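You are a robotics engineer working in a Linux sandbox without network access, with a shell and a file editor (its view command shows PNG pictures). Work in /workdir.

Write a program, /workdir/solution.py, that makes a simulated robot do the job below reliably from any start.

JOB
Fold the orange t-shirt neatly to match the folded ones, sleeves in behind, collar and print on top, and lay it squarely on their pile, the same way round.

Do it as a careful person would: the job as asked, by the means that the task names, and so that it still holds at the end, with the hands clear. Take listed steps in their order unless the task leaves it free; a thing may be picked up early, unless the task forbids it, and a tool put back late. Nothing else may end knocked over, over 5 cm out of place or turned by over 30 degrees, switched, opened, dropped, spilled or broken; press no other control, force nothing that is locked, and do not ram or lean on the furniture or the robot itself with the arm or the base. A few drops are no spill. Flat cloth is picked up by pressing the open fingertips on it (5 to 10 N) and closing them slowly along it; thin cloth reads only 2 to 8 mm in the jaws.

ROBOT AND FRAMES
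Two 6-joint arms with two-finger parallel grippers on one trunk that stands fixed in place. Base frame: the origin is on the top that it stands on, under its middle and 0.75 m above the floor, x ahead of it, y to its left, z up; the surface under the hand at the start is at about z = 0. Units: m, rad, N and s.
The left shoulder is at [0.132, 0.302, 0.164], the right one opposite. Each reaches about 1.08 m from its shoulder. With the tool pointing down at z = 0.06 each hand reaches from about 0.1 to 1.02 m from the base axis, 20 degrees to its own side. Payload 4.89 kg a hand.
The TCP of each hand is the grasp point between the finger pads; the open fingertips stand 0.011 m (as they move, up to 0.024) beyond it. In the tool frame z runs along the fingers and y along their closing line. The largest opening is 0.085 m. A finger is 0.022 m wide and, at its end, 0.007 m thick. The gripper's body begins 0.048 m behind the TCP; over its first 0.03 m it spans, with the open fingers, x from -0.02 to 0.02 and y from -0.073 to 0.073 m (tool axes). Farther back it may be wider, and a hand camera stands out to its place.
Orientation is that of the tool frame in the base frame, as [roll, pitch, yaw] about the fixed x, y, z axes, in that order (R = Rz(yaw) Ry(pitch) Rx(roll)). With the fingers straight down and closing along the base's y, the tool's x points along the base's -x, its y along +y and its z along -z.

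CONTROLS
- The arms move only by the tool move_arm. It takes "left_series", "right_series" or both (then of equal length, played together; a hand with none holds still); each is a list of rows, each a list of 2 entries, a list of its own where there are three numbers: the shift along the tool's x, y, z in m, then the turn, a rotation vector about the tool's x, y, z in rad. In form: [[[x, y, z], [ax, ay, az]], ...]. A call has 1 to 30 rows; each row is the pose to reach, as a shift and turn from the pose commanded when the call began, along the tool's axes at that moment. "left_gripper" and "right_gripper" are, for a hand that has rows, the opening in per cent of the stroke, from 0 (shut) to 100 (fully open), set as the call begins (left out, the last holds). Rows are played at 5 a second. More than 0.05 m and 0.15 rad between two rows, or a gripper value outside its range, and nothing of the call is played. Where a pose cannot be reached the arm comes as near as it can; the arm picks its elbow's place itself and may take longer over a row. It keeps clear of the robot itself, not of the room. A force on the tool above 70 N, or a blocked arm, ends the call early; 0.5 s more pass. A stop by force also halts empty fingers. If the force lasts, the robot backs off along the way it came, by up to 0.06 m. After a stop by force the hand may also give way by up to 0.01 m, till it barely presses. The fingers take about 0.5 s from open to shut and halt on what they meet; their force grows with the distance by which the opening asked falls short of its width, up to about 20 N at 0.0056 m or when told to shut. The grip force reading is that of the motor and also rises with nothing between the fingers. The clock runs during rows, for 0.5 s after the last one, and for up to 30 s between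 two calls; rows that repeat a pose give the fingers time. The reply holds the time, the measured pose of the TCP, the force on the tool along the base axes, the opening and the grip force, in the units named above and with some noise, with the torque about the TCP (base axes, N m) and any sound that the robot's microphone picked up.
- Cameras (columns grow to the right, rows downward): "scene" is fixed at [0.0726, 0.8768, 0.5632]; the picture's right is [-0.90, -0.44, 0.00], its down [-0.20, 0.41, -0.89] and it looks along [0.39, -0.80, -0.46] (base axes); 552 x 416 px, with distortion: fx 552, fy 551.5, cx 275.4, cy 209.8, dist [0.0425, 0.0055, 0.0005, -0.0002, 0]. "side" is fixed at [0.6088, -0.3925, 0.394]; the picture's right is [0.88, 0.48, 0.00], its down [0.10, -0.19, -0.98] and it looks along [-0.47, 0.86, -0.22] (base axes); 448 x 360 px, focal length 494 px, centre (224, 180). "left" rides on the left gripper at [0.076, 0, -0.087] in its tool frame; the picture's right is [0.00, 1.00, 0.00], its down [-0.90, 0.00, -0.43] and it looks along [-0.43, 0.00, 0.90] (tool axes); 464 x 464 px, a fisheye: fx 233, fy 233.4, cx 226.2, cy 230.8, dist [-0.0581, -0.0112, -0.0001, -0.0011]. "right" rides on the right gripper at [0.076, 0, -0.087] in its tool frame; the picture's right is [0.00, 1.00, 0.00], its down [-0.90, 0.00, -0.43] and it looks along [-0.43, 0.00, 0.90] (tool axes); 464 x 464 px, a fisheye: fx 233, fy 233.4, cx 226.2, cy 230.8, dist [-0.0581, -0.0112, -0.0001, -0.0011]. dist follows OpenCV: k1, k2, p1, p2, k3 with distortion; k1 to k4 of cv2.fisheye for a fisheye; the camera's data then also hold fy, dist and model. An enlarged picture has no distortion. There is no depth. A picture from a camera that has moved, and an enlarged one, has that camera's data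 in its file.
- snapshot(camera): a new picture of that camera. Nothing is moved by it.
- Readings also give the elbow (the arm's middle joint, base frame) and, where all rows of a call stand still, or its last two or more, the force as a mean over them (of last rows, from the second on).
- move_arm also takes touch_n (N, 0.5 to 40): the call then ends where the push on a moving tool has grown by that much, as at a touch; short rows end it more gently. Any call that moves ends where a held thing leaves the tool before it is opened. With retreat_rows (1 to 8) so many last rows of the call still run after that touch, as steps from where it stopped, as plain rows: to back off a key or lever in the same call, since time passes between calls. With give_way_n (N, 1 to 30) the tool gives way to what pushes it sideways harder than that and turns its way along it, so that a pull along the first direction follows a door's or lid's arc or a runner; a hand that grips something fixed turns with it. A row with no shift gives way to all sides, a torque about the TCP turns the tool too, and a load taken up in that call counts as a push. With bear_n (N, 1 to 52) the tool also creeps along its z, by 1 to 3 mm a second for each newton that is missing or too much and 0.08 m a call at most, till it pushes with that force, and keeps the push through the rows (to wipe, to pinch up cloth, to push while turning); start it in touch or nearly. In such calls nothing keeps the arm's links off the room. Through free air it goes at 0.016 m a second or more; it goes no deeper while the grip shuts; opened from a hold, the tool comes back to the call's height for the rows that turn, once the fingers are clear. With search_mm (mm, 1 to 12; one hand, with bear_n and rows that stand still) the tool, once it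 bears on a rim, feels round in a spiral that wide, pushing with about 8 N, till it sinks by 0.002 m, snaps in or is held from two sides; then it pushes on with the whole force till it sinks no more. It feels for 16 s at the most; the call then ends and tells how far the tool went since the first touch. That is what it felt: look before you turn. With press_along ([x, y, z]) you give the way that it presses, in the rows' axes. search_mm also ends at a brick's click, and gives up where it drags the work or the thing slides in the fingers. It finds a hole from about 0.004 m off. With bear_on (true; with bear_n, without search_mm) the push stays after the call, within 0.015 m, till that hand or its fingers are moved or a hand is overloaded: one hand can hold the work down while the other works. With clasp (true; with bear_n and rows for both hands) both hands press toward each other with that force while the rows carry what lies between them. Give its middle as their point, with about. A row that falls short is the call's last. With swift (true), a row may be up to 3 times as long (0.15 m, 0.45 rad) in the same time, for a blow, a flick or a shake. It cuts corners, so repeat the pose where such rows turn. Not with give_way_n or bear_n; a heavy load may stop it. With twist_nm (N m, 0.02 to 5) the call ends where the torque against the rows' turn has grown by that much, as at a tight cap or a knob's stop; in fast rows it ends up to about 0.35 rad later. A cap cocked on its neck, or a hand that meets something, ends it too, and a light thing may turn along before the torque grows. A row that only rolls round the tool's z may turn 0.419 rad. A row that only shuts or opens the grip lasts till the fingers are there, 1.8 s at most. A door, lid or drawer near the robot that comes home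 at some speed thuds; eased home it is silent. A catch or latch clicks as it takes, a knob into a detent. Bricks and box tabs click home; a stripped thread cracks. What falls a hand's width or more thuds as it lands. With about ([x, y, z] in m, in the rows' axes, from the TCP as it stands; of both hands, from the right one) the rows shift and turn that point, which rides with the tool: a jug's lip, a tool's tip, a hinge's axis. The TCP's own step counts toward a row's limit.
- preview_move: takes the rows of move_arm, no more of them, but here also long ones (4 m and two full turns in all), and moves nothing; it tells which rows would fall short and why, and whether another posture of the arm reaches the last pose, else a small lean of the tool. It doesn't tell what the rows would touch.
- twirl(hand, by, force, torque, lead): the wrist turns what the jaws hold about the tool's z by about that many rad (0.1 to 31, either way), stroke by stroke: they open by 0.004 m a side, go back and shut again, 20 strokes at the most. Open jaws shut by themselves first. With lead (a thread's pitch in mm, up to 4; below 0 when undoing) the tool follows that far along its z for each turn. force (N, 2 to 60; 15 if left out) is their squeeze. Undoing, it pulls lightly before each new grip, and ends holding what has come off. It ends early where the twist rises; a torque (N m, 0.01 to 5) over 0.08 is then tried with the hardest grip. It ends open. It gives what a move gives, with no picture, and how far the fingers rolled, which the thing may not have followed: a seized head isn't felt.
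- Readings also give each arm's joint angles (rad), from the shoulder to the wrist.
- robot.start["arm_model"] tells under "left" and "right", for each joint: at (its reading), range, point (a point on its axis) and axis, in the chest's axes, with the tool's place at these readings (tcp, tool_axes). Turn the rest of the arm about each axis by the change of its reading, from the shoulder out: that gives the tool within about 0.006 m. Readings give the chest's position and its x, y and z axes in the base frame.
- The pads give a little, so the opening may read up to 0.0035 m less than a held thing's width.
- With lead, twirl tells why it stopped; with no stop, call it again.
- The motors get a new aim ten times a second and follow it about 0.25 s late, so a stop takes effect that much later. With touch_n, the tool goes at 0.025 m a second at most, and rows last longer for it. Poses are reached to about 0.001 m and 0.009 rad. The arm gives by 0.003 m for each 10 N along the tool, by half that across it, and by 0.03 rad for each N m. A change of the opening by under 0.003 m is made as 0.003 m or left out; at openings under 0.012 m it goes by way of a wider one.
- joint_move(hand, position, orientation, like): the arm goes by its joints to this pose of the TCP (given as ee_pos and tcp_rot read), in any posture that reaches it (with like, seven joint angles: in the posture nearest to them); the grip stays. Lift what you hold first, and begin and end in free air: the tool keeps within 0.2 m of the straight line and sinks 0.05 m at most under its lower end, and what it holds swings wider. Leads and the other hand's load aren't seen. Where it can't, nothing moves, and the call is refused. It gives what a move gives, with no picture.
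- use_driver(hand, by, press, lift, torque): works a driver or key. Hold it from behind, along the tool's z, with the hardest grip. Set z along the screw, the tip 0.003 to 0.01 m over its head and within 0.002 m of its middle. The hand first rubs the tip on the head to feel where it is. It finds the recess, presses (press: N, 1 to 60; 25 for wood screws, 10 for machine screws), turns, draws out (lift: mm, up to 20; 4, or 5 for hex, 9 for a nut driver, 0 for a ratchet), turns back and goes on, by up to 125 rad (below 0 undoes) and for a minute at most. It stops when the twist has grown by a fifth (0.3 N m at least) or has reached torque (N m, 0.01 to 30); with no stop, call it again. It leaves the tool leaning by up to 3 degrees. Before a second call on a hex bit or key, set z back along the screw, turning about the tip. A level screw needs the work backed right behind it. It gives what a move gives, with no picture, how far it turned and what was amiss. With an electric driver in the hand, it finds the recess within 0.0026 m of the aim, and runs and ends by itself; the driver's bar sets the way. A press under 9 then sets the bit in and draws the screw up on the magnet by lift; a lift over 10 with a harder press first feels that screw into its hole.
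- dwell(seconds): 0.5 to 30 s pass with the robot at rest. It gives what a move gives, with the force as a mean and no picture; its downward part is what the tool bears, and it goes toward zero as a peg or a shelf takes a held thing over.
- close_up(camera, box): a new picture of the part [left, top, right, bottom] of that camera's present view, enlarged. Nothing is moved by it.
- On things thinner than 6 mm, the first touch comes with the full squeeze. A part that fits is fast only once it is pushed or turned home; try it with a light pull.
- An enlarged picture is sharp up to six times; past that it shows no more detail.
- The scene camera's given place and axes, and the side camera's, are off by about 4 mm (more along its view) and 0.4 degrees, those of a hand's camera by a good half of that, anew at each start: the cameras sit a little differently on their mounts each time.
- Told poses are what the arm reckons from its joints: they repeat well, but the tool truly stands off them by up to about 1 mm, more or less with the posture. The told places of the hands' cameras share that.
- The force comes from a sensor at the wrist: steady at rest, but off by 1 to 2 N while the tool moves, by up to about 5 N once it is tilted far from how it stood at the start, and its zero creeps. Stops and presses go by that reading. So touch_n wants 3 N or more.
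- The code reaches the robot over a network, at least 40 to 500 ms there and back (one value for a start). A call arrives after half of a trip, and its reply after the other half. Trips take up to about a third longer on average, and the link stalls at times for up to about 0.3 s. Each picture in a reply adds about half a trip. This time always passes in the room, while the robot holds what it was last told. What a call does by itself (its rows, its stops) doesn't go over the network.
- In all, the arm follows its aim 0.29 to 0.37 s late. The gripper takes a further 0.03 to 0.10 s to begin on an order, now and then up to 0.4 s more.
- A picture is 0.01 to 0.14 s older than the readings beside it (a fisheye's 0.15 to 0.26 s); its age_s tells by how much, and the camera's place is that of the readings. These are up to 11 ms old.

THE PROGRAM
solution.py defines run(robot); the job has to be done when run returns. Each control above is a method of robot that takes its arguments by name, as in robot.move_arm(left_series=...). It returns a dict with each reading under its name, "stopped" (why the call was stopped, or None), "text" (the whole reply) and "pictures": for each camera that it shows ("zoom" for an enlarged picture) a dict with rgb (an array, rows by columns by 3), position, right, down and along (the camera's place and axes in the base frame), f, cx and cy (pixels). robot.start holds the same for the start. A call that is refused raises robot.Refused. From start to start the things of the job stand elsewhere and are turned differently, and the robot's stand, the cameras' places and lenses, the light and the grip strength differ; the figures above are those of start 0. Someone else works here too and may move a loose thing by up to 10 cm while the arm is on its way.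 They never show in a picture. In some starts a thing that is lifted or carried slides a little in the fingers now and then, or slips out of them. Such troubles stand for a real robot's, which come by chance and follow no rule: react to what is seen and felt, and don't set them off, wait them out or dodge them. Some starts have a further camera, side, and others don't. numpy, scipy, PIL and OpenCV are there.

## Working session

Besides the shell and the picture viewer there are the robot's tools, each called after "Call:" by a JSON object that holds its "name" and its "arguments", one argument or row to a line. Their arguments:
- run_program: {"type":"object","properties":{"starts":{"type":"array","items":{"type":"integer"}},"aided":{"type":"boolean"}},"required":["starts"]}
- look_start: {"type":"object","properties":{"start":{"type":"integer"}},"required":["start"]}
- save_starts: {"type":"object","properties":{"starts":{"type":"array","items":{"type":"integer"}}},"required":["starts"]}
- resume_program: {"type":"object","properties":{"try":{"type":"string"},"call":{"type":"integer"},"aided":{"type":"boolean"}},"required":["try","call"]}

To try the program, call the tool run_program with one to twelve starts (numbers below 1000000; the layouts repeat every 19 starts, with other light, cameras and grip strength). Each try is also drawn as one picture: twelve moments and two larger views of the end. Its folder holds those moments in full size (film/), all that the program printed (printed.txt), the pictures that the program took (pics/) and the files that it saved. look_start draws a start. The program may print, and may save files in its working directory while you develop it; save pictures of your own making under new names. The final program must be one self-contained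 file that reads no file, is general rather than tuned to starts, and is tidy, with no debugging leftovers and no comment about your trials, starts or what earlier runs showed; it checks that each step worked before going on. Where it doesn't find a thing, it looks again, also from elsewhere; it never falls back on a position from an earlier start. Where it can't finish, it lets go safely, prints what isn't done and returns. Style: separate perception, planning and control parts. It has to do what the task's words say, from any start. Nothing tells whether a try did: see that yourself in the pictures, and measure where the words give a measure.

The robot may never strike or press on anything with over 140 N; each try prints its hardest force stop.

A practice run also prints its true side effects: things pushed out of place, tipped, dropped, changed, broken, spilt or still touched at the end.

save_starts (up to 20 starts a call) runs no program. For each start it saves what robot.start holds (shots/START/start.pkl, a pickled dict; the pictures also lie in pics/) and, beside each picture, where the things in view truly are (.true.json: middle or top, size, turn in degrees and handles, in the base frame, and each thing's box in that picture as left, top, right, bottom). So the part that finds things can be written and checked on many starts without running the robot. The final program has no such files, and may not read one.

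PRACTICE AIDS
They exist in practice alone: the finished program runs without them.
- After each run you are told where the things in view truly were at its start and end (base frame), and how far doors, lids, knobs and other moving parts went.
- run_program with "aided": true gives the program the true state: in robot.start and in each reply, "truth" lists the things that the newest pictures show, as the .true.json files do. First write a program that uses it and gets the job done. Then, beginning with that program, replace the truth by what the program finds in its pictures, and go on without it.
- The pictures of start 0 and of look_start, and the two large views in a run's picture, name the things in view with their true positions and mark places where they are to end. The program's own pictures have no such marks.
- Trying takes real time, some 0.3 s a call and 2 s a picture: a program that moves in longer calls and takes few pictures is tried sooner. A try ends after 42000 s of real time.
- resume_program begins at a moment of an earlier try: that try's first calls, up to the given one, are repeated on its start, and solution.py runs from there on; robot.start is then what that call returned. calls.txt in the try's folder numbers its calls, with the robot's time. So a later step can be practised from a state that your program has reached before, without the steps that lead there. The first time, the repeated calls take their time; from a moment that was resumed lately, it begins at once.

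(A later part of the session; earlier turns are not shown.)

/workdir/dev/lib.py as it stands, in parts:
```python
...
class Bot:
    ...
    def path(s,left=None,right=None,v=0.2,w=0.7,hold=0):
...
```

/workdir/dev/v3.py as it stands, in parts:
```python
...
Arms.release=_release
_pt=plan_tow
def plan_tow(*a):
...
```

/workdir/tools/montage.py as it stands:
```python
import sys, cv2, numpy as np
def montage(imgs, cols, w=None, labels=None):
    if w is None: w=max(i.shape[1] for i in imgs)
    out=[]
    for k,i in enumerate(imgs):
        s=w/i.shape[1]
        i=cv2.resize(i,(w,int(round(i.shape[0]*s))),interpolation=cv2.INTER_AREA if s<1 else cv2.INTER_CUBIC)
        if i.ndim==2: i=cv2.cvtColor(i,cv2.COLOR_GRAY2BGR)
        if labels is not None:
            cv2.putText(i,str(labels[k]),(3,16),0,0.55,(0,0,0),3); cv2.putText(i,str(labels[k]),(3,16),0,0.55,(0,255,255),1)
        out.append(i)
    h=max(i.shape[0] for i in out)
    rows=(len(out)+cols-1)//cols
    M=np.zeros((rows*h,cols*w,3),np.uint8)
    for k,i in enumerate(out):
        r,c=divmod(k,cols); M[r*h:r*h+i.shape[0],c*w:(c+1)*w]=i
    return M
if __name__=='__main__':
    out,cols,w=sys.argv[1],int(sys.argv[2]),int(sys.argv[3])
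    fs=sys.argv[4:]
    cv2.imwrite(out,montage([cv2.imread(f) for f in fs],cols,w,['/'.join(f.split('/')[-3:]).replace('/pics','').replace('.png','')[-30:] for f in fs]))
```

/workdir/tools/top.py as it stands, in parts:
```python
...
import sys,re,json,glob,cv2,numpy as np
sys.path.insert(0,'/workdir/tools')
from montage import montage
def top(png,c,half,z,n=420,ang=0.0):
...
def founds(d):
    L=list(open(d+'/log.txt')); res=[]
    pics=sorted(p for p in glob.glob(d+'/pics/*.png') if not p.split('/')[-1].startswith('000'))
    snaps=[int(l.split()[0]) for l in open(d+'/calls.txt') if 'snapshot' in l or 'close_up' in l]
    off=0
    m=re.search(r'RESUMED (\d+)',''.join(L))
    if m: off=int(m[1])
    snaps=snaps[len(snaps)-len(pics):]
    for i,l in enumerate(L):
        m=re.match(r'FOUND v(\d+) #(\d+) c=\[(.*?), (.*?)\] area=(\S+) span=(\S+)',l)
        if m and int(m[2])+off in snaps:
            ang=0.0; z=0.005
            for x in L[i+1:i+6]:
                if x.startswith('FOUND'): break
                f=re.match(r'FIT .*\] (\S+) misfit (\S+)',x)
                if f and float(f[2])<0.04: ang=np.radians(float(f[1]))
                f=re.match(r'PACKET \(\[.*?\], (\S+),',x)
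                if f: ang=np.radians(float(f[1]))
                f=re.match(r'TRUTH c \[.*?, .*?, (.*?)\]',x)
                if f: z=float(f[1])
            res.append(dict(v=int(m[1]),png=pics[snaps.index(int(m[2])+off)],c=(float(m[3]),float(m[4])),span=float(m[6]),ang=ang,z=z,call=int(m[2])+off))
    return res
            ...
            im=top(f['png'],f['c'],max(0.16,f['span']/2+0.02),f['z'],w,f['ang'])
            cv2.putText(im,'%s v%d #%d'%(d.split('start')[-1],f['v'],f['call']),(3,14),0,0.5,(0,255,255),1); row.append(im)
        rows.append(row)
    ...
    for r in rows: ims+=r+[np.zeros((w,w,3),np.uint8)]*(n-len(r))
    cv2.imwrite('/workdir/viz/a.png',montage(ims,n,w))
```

Call:
{"name": "run_program", "arguments": {
  "starts": [254,259,250,258,261,247,283,270,268,284,281,274],
  "aided": true
}}

```text
start 254: the program ran to its end; ended at 230 s after 90 calls; force stops 0; side effects: none; picture: runs/023_start254/film.png
truly, at the start (base frame, m): orange t-shirt middle [0.245, 0.155, 0.034], its own corners (two of the hem, then the upper outer ends) [[0.301, 0.099, 0.001], [0.245, 0.144, 0.001], [0.28, 0.259, 0.001], [0.235, 0.075, 0.001]], the middle of its top edge [0.198, 0.224, 0.01], 18% lying open
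truly, at the end (base frame, m): orange t-shirt middle [-0.29, -0.049, 0.057], its own corners (two of the hem, then the upper outer ends) [[-0.193, -0.05, 0.057], [-0.229, -0.105, 0.058], [-0.282, -0.093, 0.054], [-0.248, -0.014, 0.058]], the middle of its top edge [-0.185, -0.066, 0.049], 26% lying open; folded orange t-shirt middle [-0.286, -0.051, 0.031], turned -102.0 degrees; folded orange t-shirt middle [-0.282, -0.053, 0.01], turned -104.0 degrees; red plug middle [-0.374, -0.32, 0.007], turned 45.0 degrees; red plug middle [-0.404, -0.35, 0.007], turned 45.0 degrees; green plug middle [-0.433, -0.379, 0.007], turned 45.0 degrees
truly, parts that move: window handle turns from 0 (shut) to 90 (open) degrees: 0 at the start, 0 to 0 on the way, 0 at the end; window sash turns from 0 (shut) to 80 (open) degrees: 0 at the start, 0 to 0 on the way, 0 at the end
2939 s real, t=230

start 259: the program ran to its end; ended at 207 s after 94 calls; force stops 0; side effects: none; picture: runs/023_start259/film.png
truly, at the start (base frame, m): orange t-shirt middle [0.449, 0.492, 0.034], its own corners (two of the hem, then the upper outer ends) [[0.526, 0.512, 0.001], [0.459, 0.487, 0.001], [0.377, 0.575, 0.001], [0.513, 0.443, 0.001]], the middle of its top edge [0.367, 0.487, 0.01], 18% lying open; window handle middle [0.829, 0.157, 0.377], turned to 0.0 degrees (shut 0.0, open 90.0)
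truly, at the end (base frame, m): orange t-shirt middle [0.168, -0.077, 0.055], its own corners (two of the hem, then the upper outer ends) [[0.258, -0.041, 0.05], [0.288, -0.093, 0.053], [0.144, -0.103, 0.066], [0.171, -0.004, 0.053]], the middle of its top edge [0.267, -0.102, 0.057], 26% lying open; folded orange t-shirt middle [0.183, -0.069, 0.031], turned -89.0 degrees; folded orange t-shirt middle [0.192, -0.067, 0.01], turned -90.0 degrees; red plug middle [0.262, -0.291, 0.007], turned 90.0 degrees
truly, parts that move: window handle turns from 0 (shut) to 90 (open) degrees: 0 at the start, 0 to 0 on the way, 0 at the end; synthesizer tune knob turns from 0 (shut) to 270 (open) degrees: 135 at the start, 135 to 135 on the way, 135 at the end; synthesizer speed knob turns from 0 (shut) to 270 (open) degrees: 135 at the start, 135 to 135 on the way, 135 at the end; window sash turns from 0 (shut) to 80 (open) degrees: 0 at the start, 0 to 0 on the way, 0 at the end; synthesizer decay knob turns from 0 (shut) to 270 (open) degrees: 135 at the start, 135 to 135 on the way, 135 at the end
2621 s real, t=207

start 250: the program ran to its end; ended at 221 s after 99 calls; force stops 0; side effects: none; picture: runs/023_start250/film.png
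truly, at the start (base frame, m): orange t-shirt middle [0.36, 0.197, 0.034], its own corners (two of the hem, then the upper outer ends) [[0.409, 0.135, 0.001], [0.359, 0.186, 0.001], [0.407, 0.296, 0.001], [0.34, 0.118, 0.001]], the middle of its top edge [0.322, 0.27, 0.01], 18% lying open
truly, at the end (base frame, m): orange t-shirt middle [-0.224, -0.018, 0.058], its own corners (two of the hem, then the upper outer ends) [[-0.122, -0.023, 0.049], [-0.192, -0.121, 0.052], [-0.267, -0.065, 0.061], [-0.194, -0.034, 0.047]], the middle of its top edge [-0.152, -0.096, 0.05], 24% lying open; folded orange t-shirt middle [-0.223, -0.031, 0.031], turned -139.0 degrees; folded orange t-shirt middle [-0.22, -0.037, 0.01], turned -140.0 degrees
truly, parts that move: window handle turns from 0 (shut) to 90 (open) degrees: 0 at the start, 0 to 0 on the way, 0 at the end; window sash turns from 0 (shut) to 80 (open) degrees: 0 at the start, 0 to 0 on the way, 0 at the end; synthesizer tune knob turns from 0 (shut) to 270 (open) degrees: 135 at the start, 135 to 135 on the way, 135 at the end; synthesizer speed knob turns from 0 (shut) to 270 (open) degrees: 135 at the start, 135 to 135 on the way, 135 at the end
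Not done: the shirt does not lie squarely on the pile.
2883 s real, t=221

start 258: the program ran to its end; ended at 445 s after 200 calls; force stops 0; side effects: none; picture: runs/023_start258/film.png
truly, at the start (base frame, m): orange t-shirt middle [0.32, 0.118, 0.034], its own corners (two of the hem, then the upper outer ends) [[0.361, 0.05, 0.001], [0.318, 0.107, 0.001], [0.379, 0.21, 0.001], [0.291, 0.042, 0.001]], the middle of its top edge [0.292, 0.196, 0.01], 18% lying open; window handle middle [0.414, -0.405, 0.377], turned to 0.0 degrees (shut 0.0, open 90.0)
truly, at the end (base frame, m): orange t-shirt middle [0.293, -0.076, 0.017], its own corners (two of the hem, then the upper outer ends) [[0.346, 0.036, 0.009], [0.341, -0.226, 0.014], [0.193, -0.218, 0.001], [0.292, 0.105, 0.001]], the middle of its top edge [0.3, -0.017, 0.002], 33% lying open; window handle middle [0.414, -0.405, 0.377], turned to 0.0 degrees (shut 0.0, open 90.0)
truly, parts that move: window handle turns from 0 (shut) to 90 (open) degrees: 0 at the start, 0 to 0 on the way, 0 at the end; window sash turns from 0 (shut) to 80 (open) degrees: 0 at the start, 0 to 0 on the way, 0 at the end
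Not done: a hand was stopped on its way.
4700 s real, t=445

start 261: the program ran to its end; ended at 190 s after 86 calls; force stops 0; side effects: none; picture: runs/023_start261/film.png
truly, at the start (base frame, m): orange t-shirt middle [0.335, 0.188, 0.034], its own corners (two of the hem, then the upper outer ends) [[0.392, 0.133, 0.001], [0.335, 0.177, 0.001], [0.368, 0.293, 0.001], [0.326, 0.108, 0.001]], the middle of its top edge [0.287, 0.256, 0.01], 18% lying open; window handle middle [0.414, -0.405, 0.377], turned to 0.0 degrees (shut 0.0, open 90.0)
truly, at the end (base frame, m): orange t-shirt middle [-0.243, -0.042, 0.056], its own corners (two of the hem, then the upper outer ends) [[-0.148, -0.072, 0.05], [-0.245, -0.161, 0.033], [-0.288, -0.073, 0.055], [-0.215, 0.011, 0.05]], the middle of its top edge [-0.162, -0.107, 0.051], 26% lying open; folded orange t-shirt middle [-0.235, -0.04, 0.031], turned -125.0 degrees; folded orange t-shirt middle [-0.222, -0.04, 0.01], turned -126.0 degrees; red plug middle [-0.304, -0.32, 0.007], turned 45.0 degrees; red plug middle [-0.333, -0.35, 0.007], turned 45.0 degrees
truly, parts that move: window handle turns from 0 (shut) to 90 (open) degrees: 0 at the start, 0 to 0 on the way, 0 at the end; window sash turns from 0 (shut) to 80 (open) degrees: 0 at the start, 0 to 0 on the way, 0 at the end
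2635 s real, t=190

start 247: the program ran to its end; ended at 220 s after 85 calls; force stops 0; side effects: none; picture: runs/023_start247/film.png
truly, at the start (base frame, m): orange t-shirt middle [0.285, 0.34, 0.034], its own corners (two of the hem, then the upper outer ends) [[0.365, 0.335, 0.001], [0.293, 0.332, 0.001], [0.243, 0.441, 0.001], [0.331, 0.273, 0.001]], the middle of its top edge [0.206, 0.361, 0.01], 18% lying open
truly, at the end (base frame, m): orange t-shirt middle [0.108, -0.226, 0.058], its own corners (two of the hem, then the upper outer ends) [[0.178, -0.181, 0.064], [0.188, -0.29, 0.052], [0.108, -0.277, 0.05], [0.124, -0.211, 0.067]], the middle of its top edge [0.198, -0.257, 0.059], 24% lying open; folded orange t-shirt middle [0.115, -0.224, 0.031], turned -111.0 degrees; folded orange t-shirt middle [0.121, -0.223, 0.01], turned -112.0 degrees; red plug middle [0.212, -0.441, 0.007], turned 90.0 degrees; red plug middle [0.212, -0.483, 0.007], turned 90.0 degrees; green plug middle [0.212, -0.524, 0.007], turned 90.0 degrees; green plug middle [0.212, -0.566, 0.007], turned 90.0 degrees; red patch lead middle [0.341, -0.462, 0.003]
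truly, parts that move: window handle turns from 0 (shut) to 90 (open) degrees: 0 at the start, 0 to 0 on the way, 0 at the end; window sash turns from 0 (shut) to 80 (open) degrees: 0 at the start, 0 to 0 on the way, 0 at the end; synthesizer tune knob turns from 0 (shut) to 270 (open) degrees: 135 at the start, 135 to 135 on the way, 135 at the end; synthesizer speed knob turns from 0 (shut) to 270 (open) degrees: 135 at the start, 135 to 135 on the way, 135 at the end
3090 s real, t=219

start 283: the program ran to its end; ended at 215 s after 89 calls; force stops 0; side effects: none; picture: runs/023_start283/film.png
truly, at the start (base frame, m): orange t-shirt middle [0.318, 0.128, 0.034], its own corners (two of the hem, then the upper outer ends) [[0.391, 0.096, 0.001], [0.323, 0.118, 0.001], [0.313, 0.237, 0.001], [0.338, 0.049, 0.001]], the middle of its top edge [0.25, 0.175, 0.01], 18% lying open
truly, at the end (base frame, m): orange t-shirt middle [-0.279, -0.056, 0.055], its own corners (two of the hem, then the upper outer ends) [[-0.188, -0.081, 0.053], [-0.202, -0.111, 0.059], [-0.309, -0.092, 0.05], [-0.237, -0.024, 0.072]], the middle of its top edge [-0.198, -0.117, 0.062], 26% lying open; folded orange t-shirt middle [-0.275, -0.05, 0.031], turned -117.0 degrees; folded orange t-shirt middle [-0.26, -0.054, 0.01], turned -118.0 degrees
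truly, parts that move: window handle turns from 0 (shut) to 90 (open) degrees: 0 at the start, 0 to 0 on the way, 0 at the end; window sash turns from 0 (shut) to 80 (open) degrees: 0 at the start, 0 to 0 on the way, 0 at the end
2873 s real, t=215

start 270: the program ran to its end; ended at 218 s after 94 calls; force stops 0; side effects: none; picture: runs/023_start270/film.png
truly, at the start (base frame, m): orange t-shirt middle [0.344, 0.172, 0.034], its own corners (two of the hem, then the upper outer ends) [[0.401, 0.116, 0.001], [0.345, 0.16, 0.001], [0.379, 0.275, 0.001], [0.335, 0.091, 0.001]], the middle of its top edge [0.298, 0.24, 0.01], 18% lying open; window handle middle [0.414, -0.334, 0.377], turned to 0.0 degrees (shut 0.0, open 90.0)
truly, at the end (base frame, m): orange t-shirt middle [-0.25, -0.013, 0.056], its own corners (two of the hem, then the upper outer ends) [[-0.166, -0.059, 0.053], [-0.225, -0.105, 0.058], [-0.294, -0.022, 0.063], [-0.222, -0.049, 0.046]], the middle of its top edge [-0.209, -0.104, 0.07], 25% lying open; folded orange t-shirt middle [-0.239, -0.012, 0.031], turned -141.0 degrees; folded orange t-shirt middle [-0.238, -0.021, 0.01], turned -143.0 degrees; red plug middle [-0.304, -0.249, 0.007], turned 45.0 degrees; red plug middle [-0.333, -0.279, 0.007], turned 45.0 degrees; green plug middle [-0.362, -0.308, 0.007], turned 45.0 degrees; red patch lead middle [-0.227, -0.356, 0.003]; green plug middle [-0.392, -0.337, 0.007], turned 45.0 degrees; window handle middle [0.414, -0.334, 0.377], turned to 0.0 degrees (shut 0.0, open 90.0); green patch lead middle [-0.285, -0.414, 0.003]
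truly, parts that move: window handle turns from 0 (shut) to 90 (open) degrees: 0 at the start, 0 to 0 on the way, 0 at the end; window sash turns from 0 (shut) to 80 (open) degrees: 0 at the start, 0 to 0 on the way, 0 at the end; synthesizer tune knob turns from 0 (shut) to 270 (open) degrees: 135 at the start, 135 to 135 on the way, 135 at the end; synthesizer speed knob turns from 0 (shut) to 270 (open) degrees: 135 at the start, 135 to 135 on the way, 135 at the end; synthesizer decay knob turns from 0 (shut) to 270 (open) degrees: 135 at the start, 135 to 135 on the way, 135 at the end
2959 s real, t=218

start 268: the program ran to its end; ended at 211 s after 86 calls; force stops 0; side effects: none; picture: runs/023_start268/film.png
truly, at the start (base frame, m): orange t-shirt middle [0.333, 0.105, 0.034], its own corners (two of the hem, then the upper outer ends) [[0.399, 0.06, 0.001], [0.335, 0.094, 0.001], [0.349, 0.213, 0.001], [0.338, 0.024, 0.001]], the middle of its top edge [0.275, 0.164, 0.009], 18% lying open; window handle middle [0.414, -0.405, 0.377], turned to 0.0 degrees (shut 0.0, open 90.0)
truly, at the end (base frame, m): orange t-shirt middle [-0.235, -0.022, 0.056], its own corners (two of the hem, then the upper outer ends) [[-0.144, -0.02, 0.056], [-0.155, -0.07, 0.05], [-0.278, -0.077, 0.052], [-0.185, 0.026, 0.053]], the middle of its top edge [-0.152, -0.097, 0.054], 25% lying open; folded orange t-shirt middle [-0.232, -0.031, 0.031], turned -117.0 degrees; folded orange t-shirt middle [-0.223, -0.032, 0.01], turned -118.0 degrees; red plug middle [-0.304, -0.32, 0.007], turned 45.0 degrees; red plug middle [-0.333, -0.35, 0.007], turned 45.0 degrees
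truly, parts that move: window handle turns from 0 (shut) to 90 (open) degrees: 0 at the start, 0 to 0 on the way, 0 at the end; window sash turns from 0 (shut) to 80 (open) degrees: 0 at the start, 0 to 0 on the way, 0 at the end
2887 s real, t=211

start 284: the program ran to its end; ended at 202 s after 85 calls; force stops 0; side effects: none; picture: runs/023_start284/film.png
truly, at the start (base frame, m): orange t-shirt middle [0.329, 0.118, 0.034], its own corners (two of the hem, then the upper outer ends) [[0.394, 0.073, 0.001], [0.331, 0.107, 0.001], [0.345, 0.226, 0.001], [0.333, 0.037, 0.001]], the middle of its top edge [0.271, 0.177, 0.01], 18% lying open; window handle middle [0.414, -0.405, 0.377], turned to 0.0 degrees (shut 0.0, open 90.0)
truly, at the end (base frame, m): orange t-shirt middle [-0.22, -0.06, 0.055], its own corners (two of the hem, then the upper outer ends) [[-0.132, -0.071, 0.05], [-0.136, -0.11, 0.051], [-0.273, -0.098, 0.062], [-0.182, -0.07, 0.047]], the middle of its top edge [-0.138, -0.133, 0.052], 26% lying open; folded orange t-shirt middle [-0.211, -0.06, 0.031], turned -121.0 degrees; folded orange t-shirt middle [-0.199, -0.06, 0.01], turned -123.0 degrees; red plug middle [-0.304, -0.32, 0.007], turned 45.0 degrees; red plug middle [-0.333, -0.35, 0.007], turned 45.0 degrees; red patch lead middle [-0.227, -0.427, 0.003]
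truly, parts that move: window handle turns from 0 (shut) to 90 (open) degrees: 0 at the start, 0 to 0 on the way, 0 at the end
2673 s real, t=201

start 281: the program did not end by itself; ended at 144 s after 59 calls; force stops 0; side effects: none; picture: runs/023_start281/film.png
truly, at the start (base frame, m): orange t-shirt middle [0.347, 0.184, 0.034], its own corners (two of the hem, then the upper outer ends) [[0.399, 0.123, 0.001], [0.347, 0.173, 0.001], [0.39, 0.284, 0.001], [0.331, 0.104, 0.001]], the middle of its top edge [0.306, 0.256, 0.01], 18% lying open; window handle middle [0.414, -0.334, 0.377], turned to 0.0 degrees (shut 0.0, open 90.0)
truly, at the end (base frame, m): orange t-shirt middle [0.308, 0.052, 0.008], its own corners (two of the hem, then the upper outer ends) [[0.41, 0.248, 0.019], [0.456, 0.217, 0.009], [0.314, -0.019, 0.009], [0.226, 0.025, 0.032]], the middle of its top edge [0.205, -0.116, 0.002], 51% lying open
truly, parts that move: window handle turns from 0 (shut) to 90 (open) degrees: 0 at the start, 0 to 0 on the way, 0 at the end; window sash turns from 0 (shut) to 80 (open) degrees: 0 at the start, 0 to 0 on the way, 0 at the end

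start 274: the program ran to its end; ended at 224 s after 101 calls; force stops 0; side effects: none; picture: runs/023_start274/film.png
truly, at the start (base frame, m): orange t-shirt middle [0.34, 0.191, 0.034], its own corners (two of the hem, then the upper outer ends) [[0.389, 0.128, 0.001], [0.34, 0.18, 0.001], [0.389, 0.289, 0.001], [0.32, 0.112, 0.001]], the middle of its top edge [0.304, 0.265, 0.009], 18% lying open; window handle middle [0.414, -0.405, 0.377], turned to 0.0 degrees (shut 0.0, open 90.0)
truly, at the end (base frame, m): orange t-shirt middle [-0.211, -0.092, 0.057], its own corners (two of the hem, then the upper outer ends) [[-0.099, -0.123, 0.051], [-0.136, -0.178, 0.053], [-0.248, -0.093, 0.067], [-0.206, -0.047, 0.062]], the middle of its top edge [-0.152, -0.17, 0.055], 26% lying open; folded orange t-shirt middle [-0.206, -0.097, 0.031], turned -134.0 degrees; folded orange t-shirt middle [-0.198, -0.102, 0.01], turned -135.0 degrees; window handle middle [0.414, -0.405, 0.377], turned to 0.0 degrees (shut 0.0, open 90.0); red plug middle [-0.304, -0.32, 0.007], turned 45.0 degrees
truly, parts that move: window handle turns from 0 (shut) to 90 (open) degrees: 0 at the start, 0 to 0 on the way, 0 at the end; synthesizer tune knob turns from 0 (shut) to 270 (open) degrees: 135 at the start, 135 to 135 on the way, 135 at the end; synthesizer speed knob turns from 0 (shut) to 270 (open) degrees: 135 at the start, 135 to 135 on the way, 135 at the end; synthesizer decay knob turns from 0 (shut) to 270 (open) degrees: 135 at the start, 135 to 135 on the way, 135 at the end; synthesizer level knob turns from 0 (shut) to 270 (open) degrees: 135 at the start, 135 to 135 on the way, 135 at the end
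3144 s real, t=224
```

```bash
cd /workdir; cat runs/023_start281/printed.txt | tail; grep -v '^  \|^PILE' runs/023_start281/log.txt | cut -c1-200 | tail -22; tail -8 runs/023_start281/log.txt | cut -c1-220; tail -5 runs/023_start281/calls.txt | cut -c1-200
```

```text
CARRY cost 2.7 gap 0.016 cpu 1.8 r [0.443, 0.046] yaw -20 lean [0.0, 0.0] l [0.277, 0.107] yaw -20 lean [-0.09, 0.03]
FOUND v04 #30 c=[0.308, 0.07] area=0.092 span=0.454 unseen=0.00 white=260
TRUTH c [0.29, 0.031, 0.01] own [[0.274, 0.255, 0.007], [0.513, 0.092, 0.005], [0.378, -0.159, 0.019], [0.099, 0.054, 0.015]] neck [0.297, 0.051, 0.028] open 0.6 top 0.055
FIT () [0.392, 0.191] -124.0 misfit 0.136
FIT () [0.171, 0.166] -38.7 misfit 0.090
STEP plan_hem_lift after #30 t=91
CARRY cost 0.5 gap 0.018 cpu 0.5 r [0.496, 0.102] yaw 56 lean [0.0, 0.0] l [0.273, 0.253] yaw -124 lean [0.0, 0.0]
FOUND v05 #41 c=[0.326, 0.048] area=0.145 span=0.509 unseen=0.00 white=0
TRUTH c [0.32, 0.036, 0.005] own [[0.35, 0.295, 0.002], [0.564, 0.12, 0.009], [0.391, -0.137, 0.001], [0.151, 0.074, 0.001]] neck [0.201, -0.119, 0.002] open 0.93 top 0.03
FIT () [0.459, 0.221] -128.0 misfit 0.007
STEP plan_side_fold after #41 t=115
CARRY cost 1.2 gap 0.030 cpu 0.5 l [0.554, 0.133] yaw -128 lean [0.0, 0.0] r [0.424, -0.122] yaw -38 lean [-0.16, 0.12]
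FOUND v06 #50 c=[0.295, 0.083] area=0.103 span=0.485 unseen=0.00 white=0
TRUTH c [0.298, 0.057, 0.007] own [[0.358, 0.295, 0.002], [0.5, 0.159, 0.018], [0.313, -0.02, 0.01], [0.153, 0.077, 0.001]] neck [0.205, -0.119, 0.002] open 0.66 top 0.039
FIT {1} [0.463, 0.221] -132.2 misfit 0.013
STEP plan_side_fold after #50 t=129
CARRY cost 0.6 gap 0.027 cpu 0.4 l [0.358, 0.296] yaw -132 lean [0.0, 0.0] r [0.123, 0.108] yaw 48 lean [0.13, 0.15]
FOUND v07 #59 c=[0.312, 0.062] area=0.079 span=0.463 unseen=0.00 white=0
TRUTH c [0.308, 0.052, 0.008] own [[0.41, 0.248, 0.019], [0.456, 0.217, 0.009], [0.314, -0.019, 0.009], [0.226, 0.025, 0.032]] neck [0.205, -0.116, 0.002] open 0.51 top 0.036
FIT {1, -1} [0.451, 0.229] -129.9 misfit 0.007
HALF rise 0.08 [[0.435, 0.075], [0.423, -0.075]]
STEP plan_half_fold after #59 t=144
  #57 t=141.5 (25s) n=3 l [0.426, 0.234, 0.135] o=0.0300 F=[-0.6, -0.1, 0.5] r [0.258, -0.021, 0.134] o=0.0303 F=[0.5, -1.0, -0.4] 
  view right [0.36, 0.13, 0.36, 0.84, 0.03, -0.01] cpu 0.1
  #58 t=144.3 (5s) n=10 left_gripper=58.8 l [0.523, 0.366, 0.419] o=0.0501 F=[-0.2, 0.2, 0.3] r [0.36, 0.134, 0.362] o=0.0504 F=[0.3, -0.8, 0.1] 
FOUND v07 #59 c=[0.312, 0.062] area=0.079 span=0.463 unseen=0.00 white=0
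TRUTH c [0.308, 0.052, 0.008] own [[0.41, 0.248, 0.019], [0.456, 0.217, 0.009], [0.314, -0.019, 0.009], [0.226, 0.025, 0.032]] neck [0.205, -0.116, 0.002] open 0.51 top 0.036
FIT {1, -1} [0.451, 0.229] -129.9 misfit 0.007
HALF rise 0.08 [[0.435, 0.075], [0.423, -0.075]]
STEP plan_half_fold after #59 t=144
55 139.1 s move_arm
56 140.2 s move_arm
57 141.5 s move_arm
58 144.3 s move_arm
59 144.4 s snapshot
```

```bash
cd /workdir; cat > tools/pick.py <<'E'
# pick.py px dirs... : last flat, last narrow, packet and final picture of each run -> viz/a.png
import sys,re,cv2,numpy as np
sys.path.insert(0,'/workdir/tools')
from top import top,founds,montage
w=int(sys.argv[1]); ims=[]
for d in sys.argv[2:]:
    L=open(d+'/log.txt').read().split('\n'); F={f['v']:f for f in founds(d)}; last=None; prev=None; pick={}
    for l in L:
        m=re.match(r'FOUND v(\d+)',l)
        if m:
            v=int(m[1])
            if last=='plan_hem_lift' : pick[0]=v
            if last=='plan_side_fold': pick[1]=v
            if last=='plan_half_fold': pick[2]=v
            if last=='plan_tow': pick[3]=v
            last=None
        if l.startswith('STEP'): last=l.split()[1]
    for k in range(4):
        f=F.get(pick.get(k))
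        if f is None: ims.append(np.zeros((w,w,3),np.uint8)); continue
        im=top(f['png'],f['c'],max(0.16,f['span']/2+0.01),f['z'],w,f['ang'])
        cv2.putText(im,'%s v%d #%d'%(d.split('start')[-1],f['v'],f['call']),(3,14),0,0.5,(0,255,255),1); ims.append(im)
cv2.imwrite('/workdir/viz/a.png',montage(ims,4,w))
E
python tools/pick.py 320 runs/023_start{247,250,254,259,261}; cp viz/a.png viz/b.png; python tools/pick.py 320 runs/023_start{268,270,274,283,284}
```

```text
(no output)
```

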